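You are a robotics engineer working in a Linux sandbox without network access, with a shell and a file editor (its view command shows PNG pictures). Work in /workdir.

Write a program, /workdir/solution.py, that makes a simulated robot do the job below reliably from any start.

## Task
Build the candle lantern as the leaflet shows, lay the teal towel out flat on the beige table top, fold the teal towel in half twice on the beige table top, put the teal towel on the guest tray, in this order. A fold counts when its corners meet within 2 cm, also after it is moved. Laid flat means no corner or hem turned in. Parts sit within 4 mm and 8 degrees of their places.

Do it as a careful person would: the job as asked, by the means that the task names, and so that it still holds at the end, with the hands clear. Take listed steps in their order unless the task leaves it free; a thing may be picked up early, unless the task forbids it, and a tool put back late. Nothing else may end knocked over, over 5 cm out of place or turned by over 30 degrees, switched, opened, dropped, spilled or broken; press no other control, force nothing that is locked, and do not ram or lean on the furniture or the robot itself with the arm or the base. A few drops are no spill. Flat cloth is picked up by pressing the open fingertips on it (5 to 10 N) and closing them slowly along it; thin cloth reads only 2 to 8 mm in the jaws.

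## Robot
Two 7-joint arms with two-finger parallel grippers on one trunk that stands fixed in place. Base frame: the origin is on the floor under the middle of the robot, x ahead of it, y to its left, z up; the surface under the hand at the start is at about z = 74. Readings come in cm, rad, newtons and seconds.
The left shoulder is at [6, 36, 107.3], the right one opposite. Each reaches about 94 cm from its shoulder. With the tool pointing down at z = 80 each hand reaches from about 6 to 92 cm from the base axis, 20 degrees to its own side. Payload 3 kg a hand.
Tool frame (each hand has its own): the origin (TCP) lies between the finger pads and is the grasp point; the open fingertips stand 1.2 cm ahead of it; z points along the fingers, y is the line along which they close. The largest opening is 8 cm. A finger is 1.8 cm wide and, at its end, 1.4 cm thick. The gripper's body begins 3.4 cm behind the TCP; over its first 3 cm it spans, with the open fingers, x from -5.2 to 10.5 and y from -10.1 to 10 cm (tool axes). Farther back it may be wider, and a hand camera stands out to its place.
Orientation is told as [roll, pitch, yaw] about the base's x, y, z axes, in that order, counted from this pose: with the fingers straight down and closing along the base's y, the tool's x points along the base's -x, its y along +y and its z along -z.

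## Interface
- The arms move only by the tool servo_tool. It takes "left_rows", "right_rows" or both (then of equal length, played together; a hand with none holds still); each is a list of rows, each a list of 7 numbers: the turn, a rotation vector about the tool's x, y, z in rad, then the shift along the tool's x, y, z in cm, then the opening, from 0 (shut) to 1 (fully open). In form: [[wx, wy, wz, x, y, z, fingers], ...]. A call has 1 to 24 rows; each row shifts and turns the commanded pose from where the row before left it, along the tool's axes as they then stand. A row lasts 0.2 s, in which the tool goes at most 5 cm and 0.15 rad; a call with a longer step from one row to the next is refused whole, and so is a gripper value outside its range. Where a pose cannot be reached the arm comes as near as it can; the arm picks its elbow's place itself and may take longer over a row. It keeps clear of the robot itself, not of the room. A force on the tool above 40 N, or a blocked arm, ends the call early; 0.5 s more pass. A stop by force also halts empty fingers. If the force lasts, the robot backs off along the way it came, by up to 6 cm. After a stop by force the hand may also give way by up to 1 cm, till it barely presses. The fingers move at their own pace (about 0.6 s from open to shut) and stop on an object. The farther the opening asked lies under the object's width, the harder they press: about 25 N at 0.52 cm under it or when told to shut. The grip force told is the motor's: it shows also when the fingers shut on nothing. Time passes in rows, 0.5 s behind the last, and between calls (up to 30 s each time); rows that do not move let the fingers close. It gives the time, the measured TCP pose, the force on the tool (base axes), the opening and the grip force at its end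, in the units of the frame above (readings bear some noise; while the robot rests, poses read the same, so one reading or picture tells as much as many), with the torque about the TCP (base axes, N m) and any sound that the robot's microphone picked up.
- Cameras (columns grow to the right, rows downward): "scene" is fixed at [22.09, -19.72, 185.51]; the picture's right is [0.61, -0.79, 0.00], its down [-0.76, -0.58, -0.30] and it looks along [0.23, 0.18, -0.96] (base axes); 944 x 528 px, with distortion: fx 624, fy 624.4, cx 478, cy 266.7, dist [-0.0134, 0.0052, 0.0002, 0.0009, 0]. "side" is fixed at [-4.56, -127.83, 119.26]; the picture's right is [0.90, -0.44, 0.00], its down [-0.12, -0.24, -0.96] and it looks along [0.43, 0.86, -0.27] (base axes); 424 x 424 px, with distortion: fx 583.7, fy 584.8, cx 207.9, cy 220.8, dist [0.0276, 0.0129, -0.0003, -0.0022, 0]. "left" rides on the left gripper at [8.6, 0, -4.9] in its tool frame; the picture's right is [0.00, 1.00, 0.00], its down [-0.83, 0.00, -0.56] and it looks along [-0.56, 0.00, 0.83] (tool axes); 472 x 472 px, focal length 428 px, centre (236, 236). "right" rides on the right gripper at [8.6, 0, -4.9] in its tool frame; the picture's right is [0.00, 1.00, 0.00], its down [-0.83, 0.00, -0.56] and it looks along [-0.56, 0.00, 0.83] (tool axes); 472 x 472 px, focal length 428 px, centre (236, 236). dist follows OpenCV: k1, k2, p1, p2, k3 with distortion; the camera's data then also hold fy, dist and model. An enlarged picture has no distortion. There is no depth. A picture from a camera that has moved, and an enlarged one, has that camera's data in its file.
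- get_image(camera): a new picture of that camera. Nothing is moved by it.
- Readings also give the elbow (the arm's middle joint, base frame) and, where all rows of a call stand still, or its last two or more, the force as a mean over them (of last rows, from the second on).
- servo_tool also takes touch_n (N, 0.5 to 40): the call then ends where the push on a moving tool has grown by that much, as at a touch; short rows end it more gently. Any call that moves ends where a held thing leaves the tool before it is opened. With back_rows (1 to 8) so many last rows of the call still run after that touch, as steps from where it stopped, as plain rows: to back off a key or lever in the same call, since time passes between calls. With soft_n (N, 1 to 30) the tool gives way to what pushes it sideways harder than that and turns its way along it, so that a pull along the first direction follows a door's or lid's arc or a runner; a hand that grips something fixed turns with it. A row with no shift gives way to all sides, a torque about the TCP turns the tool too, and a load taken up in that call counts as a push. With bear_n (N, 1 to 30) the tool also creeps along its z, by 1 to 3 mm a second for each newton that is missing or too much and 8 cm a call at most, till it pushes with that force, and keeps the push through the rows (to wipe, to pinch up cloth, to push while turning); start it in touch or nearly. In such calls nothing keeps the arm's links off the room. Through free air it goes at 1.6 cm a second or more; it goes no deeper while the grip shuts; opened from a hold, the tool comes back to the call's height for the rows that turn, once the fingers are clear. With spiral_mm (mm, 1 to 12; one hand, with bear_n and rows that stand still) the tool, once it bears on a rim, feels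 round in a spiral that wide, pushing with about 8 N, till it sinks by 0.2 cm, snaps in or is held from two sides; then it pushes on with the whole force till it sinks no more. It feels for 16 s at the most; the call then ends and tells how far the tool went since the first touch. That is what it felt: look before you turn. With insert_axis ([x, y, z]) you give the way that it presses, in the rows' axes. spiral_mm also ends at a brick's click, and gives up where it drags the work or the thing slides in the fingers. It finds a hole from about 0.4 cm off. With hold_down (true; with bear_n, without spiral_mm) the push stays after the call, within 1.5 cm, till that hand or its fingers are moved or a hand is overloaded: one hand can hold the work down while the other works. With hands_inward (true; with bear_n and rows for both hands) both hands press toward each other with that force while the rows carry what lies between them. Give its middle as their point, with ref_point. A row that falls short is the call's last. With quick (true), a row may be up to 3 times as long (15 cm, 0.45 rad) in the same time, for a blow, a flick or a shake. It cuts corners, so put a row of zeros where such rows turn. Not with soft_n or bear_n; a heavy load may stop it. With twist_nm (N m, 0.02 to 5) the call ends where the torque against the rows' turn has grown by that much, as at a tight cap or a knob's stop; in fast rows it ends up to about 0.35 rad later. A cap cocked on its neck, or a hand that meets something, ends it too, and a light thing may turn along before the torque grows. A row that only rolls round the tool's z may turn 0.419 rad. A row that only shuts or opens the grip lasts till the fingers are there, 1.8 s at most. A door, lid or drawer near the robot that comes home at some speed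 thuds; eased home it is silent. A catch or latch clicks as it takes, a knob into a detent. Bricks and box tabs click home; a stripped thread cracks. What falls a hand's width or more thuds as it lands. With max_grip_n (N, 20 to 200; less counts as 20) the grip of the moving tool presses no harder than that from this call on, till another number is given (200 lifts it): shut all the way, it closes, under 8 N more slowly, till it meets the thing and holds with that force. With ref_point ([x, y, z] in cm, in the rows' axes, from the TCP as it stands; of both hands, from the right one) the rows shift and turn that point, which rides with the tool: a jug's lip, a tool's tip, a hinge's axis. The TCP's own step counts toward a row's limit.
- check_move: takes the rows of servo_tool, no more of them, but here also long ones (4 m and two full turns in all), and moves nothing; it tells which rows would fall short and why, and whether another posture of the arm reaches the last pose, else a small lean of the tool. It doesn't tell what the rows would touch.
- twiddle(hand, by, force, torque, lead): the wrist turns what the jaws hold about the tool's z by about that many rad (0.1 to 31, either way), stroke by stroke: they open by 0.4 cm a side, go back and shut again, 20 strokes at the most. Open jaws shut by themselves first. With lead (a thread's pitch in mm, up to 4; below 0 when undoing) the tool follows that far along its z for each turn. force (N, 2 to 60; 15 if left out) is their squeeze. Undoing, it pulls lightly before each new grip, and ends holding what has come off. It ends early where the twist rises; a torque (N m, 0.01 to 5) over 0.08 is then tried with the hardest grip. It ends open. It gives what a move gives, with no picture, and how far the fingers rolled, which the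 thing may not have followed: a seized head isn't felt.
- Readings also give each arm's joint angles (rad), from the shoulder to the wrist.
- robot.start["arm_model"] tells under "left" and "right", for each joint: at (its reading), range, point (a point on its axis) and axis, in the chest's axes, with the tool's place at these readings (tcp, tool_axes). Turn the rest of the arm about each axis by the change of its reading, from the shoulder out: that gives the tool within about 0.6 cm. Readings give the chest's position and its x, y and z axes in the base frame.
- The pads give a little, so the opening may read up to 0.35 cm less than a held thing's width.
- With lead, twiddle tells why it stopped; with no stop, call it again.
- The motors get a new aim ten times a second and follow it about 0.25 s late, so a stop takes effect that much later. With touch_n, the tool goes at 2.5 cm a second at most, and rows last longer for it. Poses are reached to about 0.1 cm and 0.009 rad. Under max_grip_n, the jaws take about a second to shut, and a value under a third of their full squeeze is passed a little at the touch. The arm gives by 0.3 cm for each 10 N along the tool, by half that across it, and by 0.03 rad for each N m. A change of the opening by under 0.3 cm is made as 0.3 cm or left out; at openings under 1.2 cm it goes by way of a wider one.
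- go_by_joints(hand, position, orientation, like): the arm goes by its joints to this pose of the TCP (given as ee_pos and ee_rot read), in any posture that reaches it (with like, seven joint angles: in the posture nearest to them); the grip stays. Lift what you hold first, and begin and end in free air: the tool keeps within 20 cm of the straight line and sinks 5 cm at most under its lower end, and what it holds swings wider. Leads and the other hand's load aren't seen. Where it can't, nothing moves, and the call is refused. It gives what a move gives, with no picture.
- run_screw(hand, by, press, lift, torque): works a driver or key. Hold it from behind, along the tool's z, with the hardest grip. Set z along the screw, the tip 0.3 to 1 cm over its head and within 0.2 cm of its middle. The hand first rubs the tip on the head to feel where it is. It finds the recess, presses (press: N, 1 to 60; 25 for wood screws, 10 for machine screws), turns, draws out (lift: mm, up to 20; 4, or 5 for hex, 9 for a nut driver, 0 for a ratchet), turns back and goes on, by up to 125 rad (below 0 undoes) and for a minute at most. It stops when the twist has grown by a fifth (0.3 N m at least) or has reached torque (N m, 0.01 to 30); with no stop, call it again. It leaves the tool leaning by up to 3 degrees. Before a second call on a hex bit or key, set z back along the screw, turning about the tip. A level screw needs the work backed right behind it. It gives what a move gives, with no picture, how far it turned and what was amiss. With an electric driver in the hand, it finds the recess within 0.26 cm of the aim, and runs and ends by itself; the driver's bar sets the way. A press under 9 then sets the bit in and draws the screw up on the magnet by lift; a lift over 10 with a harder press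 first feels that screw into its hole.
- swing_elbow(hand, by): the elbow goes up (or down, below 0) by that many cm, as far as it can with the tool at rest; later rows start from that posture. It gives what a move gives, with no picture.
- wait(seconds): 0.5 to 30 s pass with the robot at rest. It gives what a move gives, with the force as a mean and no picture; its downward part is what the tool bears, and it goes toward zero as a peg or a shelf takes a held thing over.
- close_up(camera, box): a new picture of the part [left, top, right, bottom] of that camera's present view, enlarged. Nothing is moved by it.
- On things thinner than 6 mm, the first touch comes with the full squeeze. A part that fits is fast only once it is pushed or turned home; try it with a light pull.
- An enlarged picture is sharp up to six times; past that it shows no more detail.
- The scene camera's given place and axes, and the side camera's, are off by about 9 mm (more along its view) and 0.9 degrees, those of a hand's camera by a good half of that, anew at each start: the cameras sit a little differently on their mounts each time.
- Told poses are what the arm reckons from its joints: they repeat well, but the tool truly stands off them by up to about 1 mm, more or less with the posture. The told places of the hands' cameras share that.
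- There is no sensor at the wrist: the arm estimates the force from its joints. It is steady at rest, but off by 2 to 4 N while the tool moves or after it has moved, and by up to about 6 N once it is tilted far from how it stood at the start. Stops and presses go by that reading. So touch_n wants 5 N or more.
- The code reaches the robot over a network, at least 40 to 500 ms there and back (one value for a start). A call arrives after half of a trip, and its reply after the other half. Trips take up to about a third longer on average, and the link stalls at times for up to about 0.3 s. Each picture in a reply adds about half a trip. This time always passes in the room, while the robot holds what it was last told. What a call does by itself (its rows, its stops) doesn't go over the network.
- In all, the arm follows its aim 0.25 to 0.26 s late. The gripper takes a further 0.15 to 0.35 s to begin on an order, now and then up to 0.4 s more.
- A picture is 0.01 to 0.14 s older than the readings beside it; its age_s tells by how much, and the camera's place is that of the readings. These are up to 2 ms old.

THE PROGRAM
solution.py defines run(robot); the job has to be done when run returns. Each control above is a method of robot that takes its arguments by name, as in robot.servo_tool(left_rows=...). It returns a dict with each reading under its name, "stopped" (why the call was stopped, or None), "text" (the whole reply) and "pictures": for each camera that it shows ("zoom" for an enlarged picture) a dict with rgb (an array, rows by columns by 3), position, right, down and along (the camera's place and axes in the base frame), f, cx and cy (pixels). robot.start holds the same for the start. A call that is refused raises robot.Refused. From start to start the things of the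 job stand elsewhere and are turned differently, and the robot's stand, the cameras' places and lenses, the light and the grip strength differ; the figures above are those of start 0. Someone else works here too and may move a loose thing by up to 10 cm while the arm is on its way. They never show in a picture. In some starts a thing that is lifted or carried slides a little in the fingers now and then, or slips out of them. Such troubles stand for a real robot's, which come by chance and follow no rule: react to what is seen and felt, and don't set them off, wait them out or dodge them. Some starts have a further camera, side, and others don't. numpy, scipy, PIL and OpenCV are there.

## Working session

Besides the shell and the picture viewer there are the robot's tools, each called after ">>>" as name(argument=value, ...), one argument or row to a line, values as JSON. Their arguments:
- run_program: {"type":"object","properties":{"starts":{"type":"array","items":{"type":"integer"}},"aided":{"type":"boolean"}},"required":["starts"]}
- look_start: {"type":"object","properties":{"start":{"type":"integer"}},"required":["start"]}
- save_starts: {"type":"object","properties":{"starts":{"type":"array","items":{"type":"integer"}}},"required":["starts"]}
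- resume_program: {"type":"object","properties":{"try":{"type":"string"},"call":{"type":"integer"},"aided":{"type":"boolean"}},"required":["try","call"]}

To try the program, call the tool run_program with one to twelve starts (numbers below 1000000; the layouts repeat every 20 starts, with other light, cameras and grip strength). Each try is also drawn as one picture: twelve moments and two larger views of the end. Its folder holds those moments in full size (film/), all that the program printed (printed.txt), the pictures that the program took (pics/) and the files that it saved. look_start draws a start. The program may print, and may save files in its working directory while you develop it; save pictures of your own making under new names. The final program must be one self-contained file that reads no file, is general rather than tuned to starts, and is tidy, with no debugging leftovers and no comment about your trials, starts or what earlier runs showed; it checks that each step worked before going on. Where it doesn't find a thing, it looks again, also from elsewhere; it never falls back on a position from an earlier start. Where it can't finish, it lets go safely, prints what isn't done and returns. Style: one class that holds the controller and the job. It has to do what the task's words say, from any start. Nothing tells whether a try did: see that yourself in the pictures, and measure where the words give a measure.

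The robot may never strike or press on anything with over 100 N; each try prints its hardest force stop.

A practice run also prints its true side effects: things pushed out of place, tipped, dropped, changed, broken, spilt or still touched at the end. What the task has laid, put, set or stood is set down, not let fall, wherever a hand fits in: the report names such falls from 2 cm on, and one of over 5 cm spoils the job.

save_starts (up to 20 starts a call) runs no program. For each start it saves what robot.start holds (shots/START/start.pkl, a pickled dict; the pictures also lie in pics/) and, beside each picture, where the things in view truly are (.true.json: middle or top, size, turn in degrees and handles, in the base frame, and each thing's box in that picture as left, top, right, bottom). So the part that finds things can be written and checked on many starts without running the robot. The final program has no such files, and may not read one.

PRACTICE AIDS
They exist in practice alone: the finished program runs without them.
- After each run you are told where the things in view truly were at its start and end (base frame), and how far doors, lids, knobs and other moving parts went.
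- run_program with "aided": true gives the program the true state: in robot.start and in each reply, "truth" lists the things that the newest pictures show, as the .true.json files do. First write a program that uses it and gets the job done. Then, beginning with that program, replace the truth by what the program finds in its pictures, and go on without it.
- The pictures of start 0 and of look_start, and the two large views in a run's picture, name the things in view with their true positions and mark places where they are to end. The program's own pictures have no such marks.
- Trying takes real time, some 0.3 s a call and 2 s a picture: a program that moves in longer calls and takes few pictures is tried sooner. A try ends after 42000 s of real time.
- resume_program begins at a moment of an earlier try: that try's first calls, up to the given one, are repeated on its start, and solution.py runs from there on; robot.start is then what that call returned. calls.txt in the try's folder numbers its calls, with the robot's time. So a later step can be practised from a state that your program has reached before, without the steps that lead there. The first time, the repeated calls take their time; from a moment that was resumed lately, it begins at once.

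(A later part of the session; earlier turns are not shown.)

View /workdir/v/a.png

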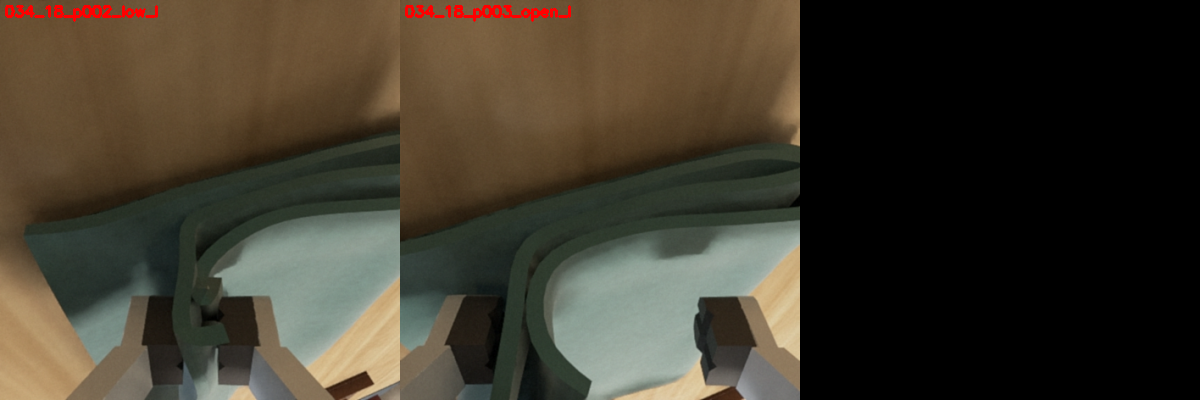

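```bash
cd /workdir; ls; ls runs | tail -5; sed -n 1,330p src/main.py
```

```text
dev
off
pics
runs
shots
solution.py
src
start0
tools
v
030_start18
031_start18
032_start18
033_start18
034_start18
"""Builds the candle lantern, lays the teal towel flat, folds it twice and puts it on the guest tray.

Lengths are in cm and angles in rad, in the robot's base frame. Things are found with the two hand
cameras. A step that goes wrong raises RuntimeError; the job then looks again and repeats the step.
"""
import itertools
import math
from types import SimpleNamespace as Record

import cv2
import numpy as np
from scipy import ndimage
from scipy.optimize import least_squares
from scipy.spatial.transform import Rotation

HANDS = ("left", "right")
SIDE = {"left": 1, "right": -1}
OTHER = {"left": "right", "right": "left"}
OPEN = 8.0
TABLE = 74.0
CELL = 0.2                                      # grid of the maps of the table
GRID_X, GRID_Y = np.arange(14, 104, CELL), np.arange(-76, 76, CELL)

# In the leaflet's order. Heights count from the part's foot, but seat and lip (the highest thing
# that the foot must pass on its way in) count from the table.
PARTS = {
    "cup": Record(radii=(2.9, 2.65), height=2.2, grip=2.3, seat=0.6, lip=1.6),
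    "candle": Record(radii=(1.85,), height=5.2, grip=4.2, seat=1.0, lip=2.8),
    "chimney": Record(radii=(2.6, 2.37), height=8.4, grip=6.6, seat=0.95, lip=6.5),
}
POCKET = Record(radii=(2.975,), height=1.55)
TRAY = Record(length=35.0, width=22.0, height=2.2, floor=0.6, pocket=13.5, bay=-3.5, bay_size=(26.5, 20.6))
LEAFLET = Record(width=42.0, height=26.5, depth=19.3, lean=0.49)
TOWEL = Record(length=44.6, width=29.5, thick=0.55)
TUNE = Record(gap1=6.0, shift1=0.3, gap2=7.0, force2=10.0, shift2=0.2, lean2=-0.15, end2=3.6)


def vec(*values):
    return np.array(values, float)


def unit(v):
    return v / (np.linalg.norm(v) + 1e-9)


def across(v):
    return vec(-v[1], v[0])


def heading(v):
    return math.atan2(v[1], v[0])


def wrap(angle):
    return (angle + math.pi) % (2 * math.pi) - math.pi


def above(xy, height):
    return vec(xy[0], xy[1], TABLE + height)


def attitude(yaw=0.0, pitch=0.0, roll=0.0):
    """The tool's axes, as columns, for an orientation as the robot tells it."""
    return Rotation.from_euler("xyz", [roll, pitch, yaw]).as_matrix() @ np.diag([-1.0, 1.0, -1.0])


def yaw_of(axes):
    return wrap(heading(axes[:, 1]) - math.pi / 2)


def lattice(*ranges):
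    return np.stack(np.meshgrid(*ranges, indexing="ij"), -1).reshape(-1, len(ranges))


def largest(mask):
    labels, count = ndimage.label(mask)
    return labels == 1 + np.argmax(np.bincount(labels.ravel())[1:]) if count else mask


def cells(mask):
    return np.argwhere(mask) * CELL + (GRID_X[0], GRID_Y[0])


def rectangle(points):
    """The smallest rectangle round the points: its middle, length, width and long axis."""
    middle, (length, width), angle = cv2.minAreaRect(points.astype(np.float32))
    axis = vec(math.cos(math.radians(angle)), math.sin(math.radians(angle)))
    if length < width:
        length, width, axis = width, length, across(axis)
    return Record(middle=vec(*middle), length=length + CELL, width=width + CELL, axis=axis)


# Points on the gripper's body, camera and wrist, in tool axes.
HULL = np.vstack([
    lattice(np.linspace(-5.2, 4, 5), np.linspace(-10.2, 10.2, 9), [-3.4, -7, -11]),
    lattice(np.linspace(6, 11, 3), [-3.5, 0, 3.5], [-3.4, -7, -11]),
    lattice([-7, 0, 7], [-7, 0, 7], [-16, -22, -28]),
])


class Job:
    def __init__(self, robot):
        self.robot = robot
        self.state = {}
        self.pose = {}
        self.opening = dict.fromkeys(HANDS, OPEN)
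        self.mount = {hand: np.zeros(6) for hand in HANDS}    # how far each camera sits off its told place
        self.wood = {}                                        # the table's colour in each camera
        self.places = {}                                      # where the foot of each lantern part is
        self.held = dict.fromkeys(HANDS)
        self.tray = self.pocket = self.leaflet = self.heap = None
        self.near = self.wall = None                          # the table's near and left edges
        self.note(robot.start)

    # ------------------------------------------------------------------ moving

    def note(self, reply):
        self.state.update(reply)
        for hand in HANDS:
            roll, pitch, yaw = self.state[hand + "_ee_rot"]
            self.pose[hand] = (vec(*self.state[hand + "_ee_pos"]), attitude(yaw, pitch, roll))

    def at(self, hand):
        return self.pose[hand][0]

    def gap(self, hand):
        return self.state[hand + "_finger_gap"]

    def play(self, steps, **options):
        """Plays each hand's list of (position, axes, opening), a row each; returns why it stopped."""
        count = len(next(iter(steps.values())))
        before = dict(self.pose)
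        for first in range(0, count, 24):
            rows = {}
            for hand, poses in steps.items():
                rows[hand + "_rows"] = []
                for position, axes, opening in poses[first:first + 24]:
                    old_position, old_axes = before[hand]
                    turn = Rotation.from_matrix(old_axes.T @ axes).as_rotvec()
                    shift = old_axes.T @ (position - old_position)
                    rows[hand + "_rows"].append([*turn.tolist(), *shift.tolist(), float(opening / OPEN)])
                    before[hand], self.opening[hand] = (position, axes), opening
            reply = self.robot.servo_tool(**rows, **options)
            self.note(reply)
            if reply["stopped"]:
                return reply["stopped"]
        return None

    def move(self, paths, speed=4.6, **options):
        """Takes each hand through its waypoints (position, axes, opening); what is left out stays.

        speed is in cm a row. With touch_n it returns whether the hand touched something.
        """
        keys = [{hand: (*self.pose[hand], self.opening[hand]) for hand in paths}]
        for index in range(max(map(len, paths.values()))):
            key = {}
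            for hand, path in paths.items():
                given = path[index] if index < len(path) else ()
                key[hand] = tuple(old if new is None else new
                                  for old, new in itertools.zip_longest(keys[-1][hand], given))
            keys.append(key)
        spans = [max(max(np.linalg.norm(b[hand][0] - a[hand][0]) / speed,
                         Rotation.from_matrix(a[hand][1].T @ b[hand][1]).magnitude() / 0.14, 1e-3)
                     for hand in paths) for a, b in zip(keys, keys[1:])]
        marks = np.r_[0, np.cumsum(spans)]
        weights = np.ones(math.ceil(marks[-1] + 1))
        weights[[0, -1]] = 0.5
        steps = {hand: [] for hand in paths}
        for mark in np.cumsum(weights) / weights.sum() * marks[-1]:
            index = int(np.clip(np.searchsorted(marks, mark) - 1, 0, len(spans) - 1))
            share = (mark - marks[index]) / spans[index]
            for hand in paths:
                (start, axes, _), (end, end_axes, opening) = keys[index][hand], keys[index + 1][hand]
                turn = Rotation.from_rotvec(Rotation.from_matrix(axes.T @ end_axes).as_rotvec() * share)
                steps[hand].append((start + (end - start) * share, axes @ turn.as_matrix(), opening))
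        stopped = self.play(steps, **options)
        if stopped and "as was asked" not in stopped:
            raise RuntimeError(stopped)
        return bool(stopped)

    def rise(self, hands, by, speed=3.0):
        self.move({hand: [(self.at(hand) + (0, 0, by),)] for hand in hands}, speed)

    def travel(self, goals, height=20.0):
        """Takes each hand to its (position, axes, opening), going up before it goes across."""
        self.move({hand: [(above(self.at(hand), max(self.at(hand)[2] - TABLE, min(height, goal[0][2] - TABLE))),), goal]
                   for hand, goal in goals.items()})

    def fingers(self, hands, openings, **options):
        return self.play({hand: [(*self.pose[hand], opening) for opening in openings] for hand in hands}, **options)

    def park(self, hand):
        """Lifts a hand out of the way and gives its arm a plain posture, the elbow over the shoulder."""
        home = vec(58, min(self.wall - 15, 42) if hand == "left" else -38, TABLE + 44)
        if np.linalg.norm(self.at(hand) - home) > 2:
            self.travel({hand: (home, attitude(), OPEN)})
        if abs(self.state[hand + "_joint angles"][2]) > 0.3:
            swing = -SIDE[hand] * heading(home[:2] - (6, 36 * SIDE[hand]))
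            try:
                self.note(self.robot.go_by_joints(hand=hand, position=home.tolist(), orientation=[0, 0, 0],
                                                  like=[swing, -0.1, 0, 2.1, 0, 1.1, swing]))
            except self.robot.Refused:
                pass

    @staticmethod
    def strain(hand, position, axes):
        """How far a pose lies outside what the arm reaches with ease; 0 inside."""
        shoulder, forward = vec(6, 36 * SIDE[hand], 107.3), axes[:, 2]
        arm = position - 20.7 * forward - shoulder
        reach = np.linalg.norm(arm - 8.8 * unit(arm - (arm @ forward) * forward))
        roll = wrap(SIDE[hand] * (yaw_of(axes) - heading(arm)) + 0.8)
        return max(0, 23 - reach, reach - 70.5, -SIDE[hand] * position[1] - 23) + 10 * max(0, abs(roll) - 2.6)

    def room(self, position, axes, ignore=None):
        """The least distance between the gripper's body at a pose and the things round it."""
        points = position + HULL @ axes.T
        xy, height = points[:, :2], points[:, 2] - TABLE
        gaps = [height + 0.5, self.wall - points[:, 1],
                np.maximum(np.linalg.norm(xy - self.pocket[:2], axis=1) - 4, height - 10)]
        for name, foot in self.places.items():
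            if name != ignore:
                gaps.append(np.maximum(np.linalg.norm(xy - foot[:2], axis=1) - PARTS[name].radii[0] - 0.7,
                                       points[:, 2] - foot[2] - PARTS[name].height + 0.7))
        along, side = np.abs((xy - self.tray.middle) @ np.c_[self.tray.axis, across(self.tray.axis)]).T
        gaps.append(np.max([along - TRAY.length / 2, side - TRAY.width / 2, height - TRAY.height + 0.7], 0))
        depth, side = ((xy - self.leaflet.foot) @ np.c_[self.leaflet.back, across(self.leaflet.back)]).T
        gaps.append(np.max([np.abs(side) - LEAFLET.width / 2, depth - LEAFLET.depth, height - LEAFLET.height,
                            height * math.sin(LEAFLET.lean) - depth * math.cos(LEAFLET.lean)], 0))
        return np.min(gaps)

    def stance(self, hand, position, yaws, pitches=(0, 0.15, -0.15, 0.3, 0.45), ignore=None):
        """The best axes for working at a position; yaws maps each allowed yaw to what it costs."""
        choices = []
        for (yaw, cost), pitch in itertools.product(yaws.items(), pitches):
            axes = attitude(yaw, pitch)
            cost += 2 * abs(pitch) + 2 * self.strain(hand, position, axes)
            cost += 2 * max(0, 2 - self.room(position, axes, ignore))
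            choices.append(Record(cost=cost, axes=axes, yaw=yaw, pitch=pitch))
        return min(choices, key=lambda choice: choice.cost)

    @staticmethod
    def viewpoint(target, height, pitch, yaw=0.0):
        """The open hand's pose from which its camera, so high over a point, has that point in the middle."""
        axes = attitude(yaw, pitch)
        sight = axes @ (-0.561, 0, 0.828)
        return target + sight * height / sight[2] - axes @ (8.6, 0, -4.9), axes, OPEN

    # ------------------------------------------------------------------ seeing

    def look(self, hand):
        """A picture with its colour gradients, its colours relative to the wood, and where no finger is."""
        picture = self.robot.get_image(camera=hand)["pictures"][hand]
        rgb = picture["rgb"].astype(np.float32)
        red, green, blue = cv2.split(np.log(cv2.GaussianBlur(rgb, (0, 0), 0.9) + 8))
        tint = np.dstack([red - green, blue - green, green])
        if hand not in self.wood:
            self.wood[hand] = np.median(tint[(tint[..., 0] > 0.05) & (tint[..., 1] < -0.2)
                                             & (green >= np.median(green))], 0)
        smooth = np.log(cv2.GaussianBlur(rgb, (0, 0), 1.2) + 20)
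        free = np.ones(green.shape, np.float32)
        slot = int(max(0, 18 * self.gap(hand) - 25))
        free[355:, :236 - slot] = free[355:, 236 + slot:] = 0
        return Record(hand=hand, picture=picture, tint=tint - self.wood[hand], free=free,
                      slopes=[cv2.Sobel(smooth, -1, dx, 1 - dx, scale=0.125) for dx in (1, 0)])

    def in_camera(self, view, points, mount=None):
        """Points of the base frame in the camera's own axes."""
        mount = self.mount[view.hand] if mount is None else mount
        axes = np.array([view.picture[name] for name in ("right", "down", "along")], float)
        origin = view.picture["position"] + mount[:3] @ axes
        return (points - origin) @ (Rotation.from_rotvec(mount[3:]).as_matrix() @ axes).T

    def pixels(self, view, points):
        local = self.in_camera(view, points)
        centre = view.picture["cx"], view.picture["cy"]
        return (view.picture["f"] * local[..., :2] / np.maximum(local[..., 2:], 1) + centre).astype(np.float32)

    def chart(self, view, height):
        """A view as a map of the level plane at that height: three layers of colour, and where it saw."""
        pixels = self.pixels(view, lattice(GRID_X, GRID_Y, [TABLE + height])).reshape(len(GRID_X), -1, 2)
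        seen = cv2.remap(view.free, pixels, None, cv2.INTER_LINEAR) > 0.99
        return *cv2.split(cv2.remap(view.tint, pixels, None, cv2.INTER_LINEAR)), seen

    def ring_scores(self, view, radii, centres, angles):
        """How clearly the view shows level circles of these radii round each centre, from 0 to 1."""
        spokes = np.c_[np.cos(angles), np.sin(angles), 0 * angles]
        ring = np.vstack([radius * spokes for radius in radii])
        tangents = np.cross((0, 0, 0.02), ring)
        scores = []
        for batch in np.array_split(centres, 1 + len(centres) // 5000):
            pixels = self.pixels(view, batch[:, None] + ring)
            way = self.pixels(view, batch[:, None] + ring + tangents) - pixels
            way /= np.linalg.norm(way, axis=-1, keepdims=True) + 1e-9
            slope_u, slope_v = (cv2.remap(slope, pixels, None, cv2.INTER_LINEAR) for slope in view.slopes)
            edge = np.maximum(0, np.linalg.norm(slope_u * way[..., 1:] - slope_v * way[..., :1], axis=-1)
                              - np.linalg.norm(slope_u * way[..., :1] + slope_v * way[..., 1:], axis=-1))
            scores.append((edge / (edge + 0.025)).mean(1))
        return np.concatenate(scores)

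    def fit_ring(self, view, radii, guess, span, depth=0.0, angles=np.linspace(0, 2 * math.pi, 48, endpoint=False)):
        """The centre of the best ring within span of a guess (and depth of its height), and its score."""
        step = 0.1
        for _ in range(3):
            centres = guess + lattice(*(np.arange(-round(s / step), round(s / step) + 1) * step
                                        for s in (span, span, depth)))
            scores = self.ring_scores(view, radii, centres, angles)
            guess, span, depth, step = centres[scores.argmax()], step, min(depth, step), step / 3
        return guess, scores.max()

    def calibrate(self, hand, radii, centre, views):
        """Finds how the camera sits on its mount from views of one ring at a known height."""
        sightings = []
        for view in views:
            seen, score = self.fit_ring(view, radii, centre, 1.8, 1.0)
            if score > 0.4:
                sightings.append((view, self.in_camera(view, seen)))

        def misfit(unknowns):
            parts = [unknowns[:3] / 0.35, unknowns[3:6] / 0.006]
            for view, seen in sightings:
                local = self.in_camera(view, vec(*unknowns[6:], centre[2]), unknowns[:6])
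                parts.append((local[:2] - seen[:2] * local[2] / seen[2]) / (0.01 + 0.001 * seen[2]))
                parts.append([(local[2] - seen[2]) / (0.05 + 0.0006 * seen[2] ** 2)])
            return np.concatenate(parts)

        if len(sightings) < 3:
            return False
        fit = least_squares(misfit, np.r_[np.zeros(6), centre[:2]], x_scale=[1, 1, 1, 0.02, 0.02, 0.02, 1, 1])
        if np.abs(fit.fun).max() > 5:
            return False
```

```bash
cd /workdir; sed -n 330,660p src/main.py
```

```text
            return False
        self.mount[hand] = fit.x[:6]
        return True

    def views_from(self, hand, poses):
        for pose in poses:
            self.travel({hand: pose})
            yield self.look(hand)

    def find_tray(self):
        """Finds the dark tray and the pocket at its far end; returns the view that showed them."""
        spots = [(55, -40), (50, -50), (62, -30), (48, -25), (66, -48)]
        if self.tray:
            spots.insert(0, self.tray.middle)
        for view in self.views_from("right", [self.viewpoint(above(spot, 0), 55, 0.3) for spot in spots]):
            red, blue, light, seen = self.chart(view, TRAY.height)
            dark = ndimage.binary_closing(seen & (red + blue > 0.13) & (red > 0) & (light < -0.35), iterations=2)
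            dark = largest(ndimage.binary_opening(ndimage.binary_fill_holes(dark), iterations=3))
            if not dark.any():
                continue
            tray = rectangle(cells(dark))
            if abs(tray.length - TRAY.length) < 2.5 and abs(tray.width - TRAY.width) < 2.5:
                tray.axis *= np.sign(tray.axis[0])
                self.tray = tray
                self.pocket = above(tray.middle + TRAY.pocket * tray.axis, POCKET.height)
                return view
        raise RuntimeError("the tray was not found")

    def find_edges(self, views):
        """Finds the table's near and left edges, where the wood gives way to grey."""
        greys = []
        for view in views:
            red, blue, _, seen = self.chart(view, 0)
            greys.append(np.ma.masked_array(blue - red, ~seen))
        grey = np.ma.mean(np.ma.stack(greys), 0)

        def edge(band, axis, places, outward):
            profile = np.where(band.count(axis) > 25, np.ma.median(band, axis).filled(0), np.nan)
            shown = ~np.isnan(profile)
            wood = largest(ndimage.binary_closing(shown & (np.nan_to_num(profile) < 0.09), iterations=3))
            return outward * np.max(outward * places[wood])

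        self.near = edge(grey[:, GRID_Y > self.tray.middle[1] + 15], 1, GRID_X, -1)
        self.wall = edge(grey[(GRID_X > self.near + 2) & (GRID_X < self.near + 32)], 0, GRID_Y, 1)

    def find_leaflet(self, views):
        """Finds the foot of the standing leaflet: a line with wood before it and paper behind it."""
        votes = 0
        for view in views:
            red, blue, _, seen = self.chart(view, 0)
            paper = (blue - red > 0.3) & (red + blue / 2 > -0.12)
            votes = votes + seen * (1.0 * paper - (np.abs(blue - red) < 0.12))
        votes = np.sign(votes).astype(np.float32)[::2, ::2]
        offsets = lattice(*[np.arange(-65, 66) * 2 * CELL] * 2)
        best = (0, None, None)
        for angle in np.radians(np.arange(-30, 31, 1.5)):
            back = vec(math.cos(angle), math.sin(angle))
            depth, side = offsets @ back, np.abs(offsets @ across(back)) - LEAFLET.width / 2
            inside = (depth > 0) & (depth < 2) & (side < 0)
            kernel = (2.0 * inside - ((np.abs(depth) < 2) & (side < 3))).reshape(131, 131)
            scores = cv2.filter2D(votes, -1, kernel / np.abs(kernel).sum(), borderType=cv2.BORDER_CONSTANT)
            row, column = np.unravel_index(scores.argmax(), scores.shape)
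            if scores.max() > best[0]:
                best = scores.max(), vec(GRID_X[2 * row], GRID_Y[2 * column]), back
        if best[0] > 0.6:
            self.leaflet = Record(foot=best[1], back=best[2])
        return best[0]

    def find_parts(self, names, views):
        """Finds standing parts by their rims, which agree between the views only at the right height."""
        ground = lattice(np.arange(self.near + 1, self.near + 58, 0.3), np.arange(-62, self.wall, 0.3))
        shape = (len(np.unique(ground[:, 0])), -1)
        angles = np.linspace(0, 2 * math.pi, 20, endpoint=False)
        found = {}
        for name in names:
            part = PARTS[name]
            centres = np.c_[ground, np.full(len(ground), TABLE + part.height)]
            total, count = np.zeros(len(ground)), np.zeros(len(ground))
            for view in views:
                inner = ndimage.minimum_filter(view.free, 41, mode="constant")
                column, row = np.clip(self.pixels(view, centres), 0, len(inner) - 1).astype(int).T
                seen = inner[row, column] > 0
                if seen.any():
                    scores = np.zeros(len(ground))
                    scores[seen] = self.ring_scores(view, part.radii[:1], centres[seen], angles)
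                    total += seen * np.log(ndimage.maximum_filter(scores.reshape(shape), 3).ravel() + 0.02)
                    count += seen
            scores = np.exp((total + math.log(0.4)) / (count + 1))
            scores[(count < 2) | (np.linalg.norm(ground - self.pocket[:2], axis=1) < 5)] = 0
            for other, foot in {**self.places, **found}.items():
                if other in found or other not in names:
                    scores[np.linalg.norm(ground - foot[:2], axis=1) < 4] = 0
            print('   score',name,round(scores.max(),2))
            if scores.max() > 0.5:
                found[name] = above(ground[scores.argmax()], 0)
        self.places.update(found)
        return found

    def part_views(self):
        """Views of the left part of the table, where the lantern's parts are laid out."""
        left = min(self.wall - 22, 43)
        spots = [(20, left - 14), (20, left), (32, left - 3), (32, left - 17)]
        return list(self.views_from("left", [self.viewpoint(above((self.near + x, y), 0), 52, 0.45)
                                             for x, y in spots]))

    def survey(self):
        """Finds the tray, the table's edges, the leaflet and the parts, and calibrates both cameras."""
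        self.travel({"left": self.viewpoint(above((46, 28), 0), 56, 0.5)})
        far_view = self.find_tray()
        self.find_edges([self.look("left")])
        views = self.part_views()
        self.find_edges(views)
        for shift in (0, 8, -8):
            spot = above((self.near + 34 + shift, self.tray.middle[1] + 26), 0)
            views += self.views_from("right", [self.viewpoint(spot, 52, 0.3)])
            self.find_leaflet(views)
            if self.leaflet:
                break
        else:
            raise RuntimeError("the leaflet was not found")
        self.find_parts(list(PARTS), views[:4])
        for _ in range(3):
            poses = [self.viewpoint(self.pocket, *stance)
                     for stance in ((19, 0.4, 0), (10, 0, 0), (13, 0, 1.3), (18, 0, 0.2), (13, 0, -1.5))]
            poses = [pose for pose in poses if self.strain("right", *pose[:2]) < 1]
            if self.calibrate("right", POCKET.radii, self.pocket, [far_view, *self.views_from("right", poses)]):
                break
            far_view = self.find_tray()
        else:
            raise RuntimeError("the tray's pocket was not found")
        self.find_tray()
        self.park("right")
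        for name in sorted(self.places, key=lambda name: np.linalg.norm(self.places[name][:2] - (55, 25))):
            rim = self.places[name] + (0, 0, PARTS[name].height)
            poses = [self.viewpoint(rim, 20, *stance) for stance in ((0.2, -1.0), (0.2, 0), (0.2, 1.0), (0, 0.5))]
            poses = [pose for pose in poses if self.strain("left", *pose[:2]) < 1 and self.room(*pose[:2]) > 2]
            if len(poses) > 2 and self.calibrate("left", PARTS[name].radii, rim, list(self.views_from("left", poses[:3]))):
                break

    def find_towel(self, view, height=0.4):
        """The towel's outline in a view: its points, area and rectangle, and its tips, sharpest first."""
        red, blue, _, seen = self.chart(view, height)
        mask = ndimage.binary_opening(seen & (red + blue / 2 < -0.15) & (red < -0.2))
        mask = largest(ndimage.binary_fill_holes(ndimage.binary_closing(mask, iterations=2)))
        points = cells(mask)
        if len(points) * CELL ** 2 < 15:
            return None
        disc = cv2.getStructuringElement(cv2.MORPH_ELLIPSE, (25, 25)).astype(np.float32)
        angles = 360 * cv2.filter2D((mask | ~seen).astype(np.float32), -1, disc / disc.sum())
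        rim = mask & ~ndimage.binary_erosion(mask) & (angles < 155)
        tips = []
        for angle, point in sorted(zip(angles[rim], cells(rim)), key=lambda pair: pair[0]):
            if all(np.linalg.norm(point - tip.point) > 2.6 for tip in tips):
                inward = unit(points[np.linalg.norm(points - point, axis=1) < 4.5].mean(0) - point)
                tips.append(Record(point=point, inward=inward, angle=float(angle)))
        return Record(points=points, area=len(points) * CELL ** 2, tips=tips, box=rectangle(points),
                      whole=not (ndimage.binary_dilation(mask, iterations=3) & ~seen).any())

    # ------------------------------------------------------------------ the lantern

    def sight_ring(self, hand, radii, guess, axes):
        """Hovers over a ring and measures its centre, always from the same place in the tool's axes."""
        for _ in range(3):
            self.travel({hand: (guess - axes @ (2.5, 0, 13), axes)})
            view = self.look(hand)
            centre, score = self.fit_ring(view, radii, guess, 2.0)
            if score < 0.45:
                return None, view
            if np.linalg.norm(centre - guess) < 0.8:
                break
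            guess = centre
        return centre, view

    def foot_offset(self, view, name):
        """How far along the tool's x a held part's foot stands, by the arc that faces the camera."""
        part, (position, axes) = PARTS[name], self.pose[view.hand]
        angles = heading(axes[:, 0]) + np.linspace(-1.15, 1.15, 48)
        foot, score = self.fit_ring(view, part.radii[:1], position - (0, 0, part.grip), 0.9, angles=angles)
        return (foot - position)[:2] @ axes[:2, 0] if score > 0.4 else None

    def search(self, name):
        """Looks for a part that is not where it was, first on the left and then round the tray."""
        self.places.pop(name, None)
        self.park("right")
        if self.find_parts([name], self.part_views()):
            return
        self.park("left")
        spots = [(20, 50), (32, 44), (32, 26), (20, 22), (20, 4), (32, 0)]
        poses = [self.viewpoint(above((self.near + x, min(self.tray.middle[1] + y, 10)), 0), 52, 0.4) for x, y in spots]
        if not self.find_parts([name], list(self.views_from("right", poses))):
            raise RuntimeError(f"the {name} was not found standing")

    def part_stance(self, hand, name, foot, pitches):
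        yaws = {yaw: 0.4 * abs(yaw) for yaw in np.arange(-1.8, 1.81, 0.2)}
        return self.stance(hand, foot + (0, 0, PARTS[name].grip), yaws, pitches, ignore=name)

    def pick(self, hand, name):
        """Takes a part by its sides and lifts it a little. It looks twice on the way down."""
        part, foot = PARTS[name], self.places[name]
        stance = self.part_stance(hand, name, foot, (0, 0.15, 0.3, 0.45, -0.15) if hand == "left" else (0,))
        self.opening[hand] = OPEN
        rim, _ = self.sight_ring(hand, part.radii, foot + (0, 0, part.height), stance.axes)
        if rim is not None:
            self.move({hand: [(rim + (0, 0, 6),), (rim + (0, 0, 3),)]}, 3)
            nearer, score = self.fit_ring(self.look(hand), part.radii, rim, 1.0)
        if rim is None or score < 0.4 or np.linalg.norm(nearer - rim) > 0.6:
            del self.places[name]
            raise RuntimeError(f"the {name} is no longer where it was")
        self.places[name] = foot = rim - (0, 0, part.height)
        grip = foot + (0, 0, part.grip)
        if self.move({hand: [(grip,)]}, 0.5, touch_n=9) and self.at(hand)[2] > grip[2] + 0.4:
            raise RuntimeError(f"the fingers met something on the way down to the {name}")
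        self.fingers([hand], [0])
        if not -0.6 < self.gap(hand) - 2 * part.radii[0] < 0.3:
            raise RuntimeError(f"the fingers missed the {name}")
        self.held[hand] = name
        expected = (foot - self.at(hand))[:2] @ self.pose[hand][1][:2, 0]
        seen = self.foot_offset(self.look(hand), name) if hand == "right" else None
        del self.places[name]
        self.rise([hand], 1.5, 1.0)
        return Record(pitch=stance.pitch, bias=seen - expected if seen is not None and abs(seen - expected) < 0.35 else 0)

    def free_spot(self, hands):
        """A place on the table, away from the other things, that these hands reach."""
        def freedom(xy):
            gaps = [np.linalg.norm(xy - foot[:2]) - 9 for foot in self.places.values()]
            gaps.append(np.linalg.norm(self.heap - xy, axis=1).min() - 5)
            gaps += [4 - 2 * self.strain(hand, above(xy, height), attitude()) for hand in hands for height in (3, 20)]
            return min(gaps) - 0.02 * np.linalg.norm(xy - self.at(hands[0])[:2]) - 0.2 * max(0, xy[1] - 14)

        spots = lattice(self.near + np.arange(7, 29, 2), np.arange(self.tray.middle[1] + 20, self.wall - 14, 2))
        return above(max(spots, key=freedom), 0)

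    def set_down(self, hand, foot, pitch=0.0):
        name = self.held[hand]
        grip = foot + (0, 0, PARTS[name].grip)
        axes = self.part_stance(hand, name, foot, (pitch,)).axes
        self.travel({hand: (grip + (0, 0, 10), axes)})
        self.move({hand: [(grip + (0, 0, 1.5),)]}, 3)
        self.move({hand: [(grip - (0, 0, 0.6),)]}, 0.3, touch_n=6)
        self.fingers([hand], [OPEN])
        self.held[hand], self.places[name] = None, foot
        self.rise([hand], 12)

    def insert(self, name, bias):
        """Lowers the held part into its seat, lets go once it is home, and checks how it stands."""
        part, cup = PARTS[name], PARTS["cup"]
        radii, height = (POCKET.radii, POCKET.height) if name == "cup" else (cup.radii, cup.seat + cup.height)
        axes = attitude()
        self.travel({"right": (above(self.pocket[:2] - 14 * self.tray.axis + (0, 15), part.grip + 9), axes)})
        for _ in range(4):
            target, view = self.sight_ring("right", radii, above(self.pocket, height), axes)
            if target is None:
                raise RuntimeError(f"the seat of the {name} is no longer where it was")
            self.pocket = above(target, POCKET.height)
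            offset = self.foot_offset(view, name)
            if offset is None or abs(offset - bias) > 0.7:
                raise RuntimeError(f"the {name} has slid in the fingers")
            home = above(target - (offset - bias) * axes[:, 0], part.seat + part.grip)
            self.move({"right": [(above(home, part.lip + part.grip + 3),), (above(home, part.lip + part.grip + 1),)]}, 2.5)
            self.move({"right": [(home - (0, 0, 0.5),)]}, 0.4, touch_n=6)
            if 0.35 < self.at("right")[2] - home[2] < 2.3:
                self.fingers(["right"], [0, 0], bear_n=8, spiral_mm=3)
            if abs(self.at("right")[2] - home[2]) < 0.35:
                break
            self.rise(["right"], part.lip + 1, 1.5)
        else:
            raise RuntimeError(f"the {name} does not go into its seat")
        self.fingers(["right"], [OPEN])
        self.held["right"], self.places[name] = None, above(target, part.seat)
        self.move({"right": [(above(self.at("right"), part.seat + part.height + 3),)]}, 2)
        if not self.seated(name):
            raise RuntimeError(f"the {name} does not stand in its seat")
        del self.places[name]

    def seated(self, name):
        part = PARTS[name]
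        rim, _ = self.sight_ring("right", part.radii, above(self.pocket, part.seat + part.height), attitude())
        return rim is not None and np.linalg.norm((rim - self.pocket)[:2]) < 0.55

    def build_lantern(self):
        self.survey()
        self.heap = self.look_at_towel().points[::20]
        for name in PARTS:
            for _ in range(6):
                try:
                    if name not in self.places:
                        self.search(name)
                    if self.strain("right", self.places[name] + (3, 3, 20), attitude()) > 0:
                        self.park("right")
                        pitch = self.pick("left", name).pitch
                        self.set_down("left", self.free_spot(HANDS), pitch)
                    self.park("left")
                    self.insert(name, self.pick("right", name).bias)
                    break
                except RuntimeError as trouble:
                    print(f"Setback: {trouble}")
                    self.let_go()
                    self.park("left")
                    self.find_tray()
            else:
                raise RuntimeError(f"the {name} could not be put in its place")

    # ------------------------------------------------------------------ the towel

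    @property
    def bench(self):
        """The free stretch of table between the tray, the leaflet and the robot."""
        right = self.tray.middle[1] + (np.abs(self.tray.axis) @ (TRAY.width, TRAY.length)) / 2
        ends = [self.leaflet.foot + side * LEAFLET.width / 2 * across(self.leaflet.back) for side in (-1, 1)]
        return Record(near=max(self.near + 2.5, 31), far=min(end[0] for end in ends), right=right,
                      middle=max(0, right + 29.5))

    def look_at_towel(self, spot=None, height=58):
        """Looks for the towel with the right hand, moving on till it sees all of it."""
        bench = self.bench
        self.park("left")
        middle = vec(bench.near + 14, bench.middle)
        spots = [middle if spot is None else spot, middle + (8, -25), middle + (8, 15), self.tray.middle]
        towel = None
        for _ in range(5):
            pose = self.viewpoint(above(spots.pop(0) + (0.11 * height, 0), 0), height, 0.4)
            pose[0][1] = min(pose[0][1], 14)
            self.travel({"right": pose})
            towel = self.find_towel(self.look("right")) or towel
            if towel and towel.whole:
                break
            if towel:
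                spots.insert(0, towel.box.middle)
                height = 60
            if not spots:
```

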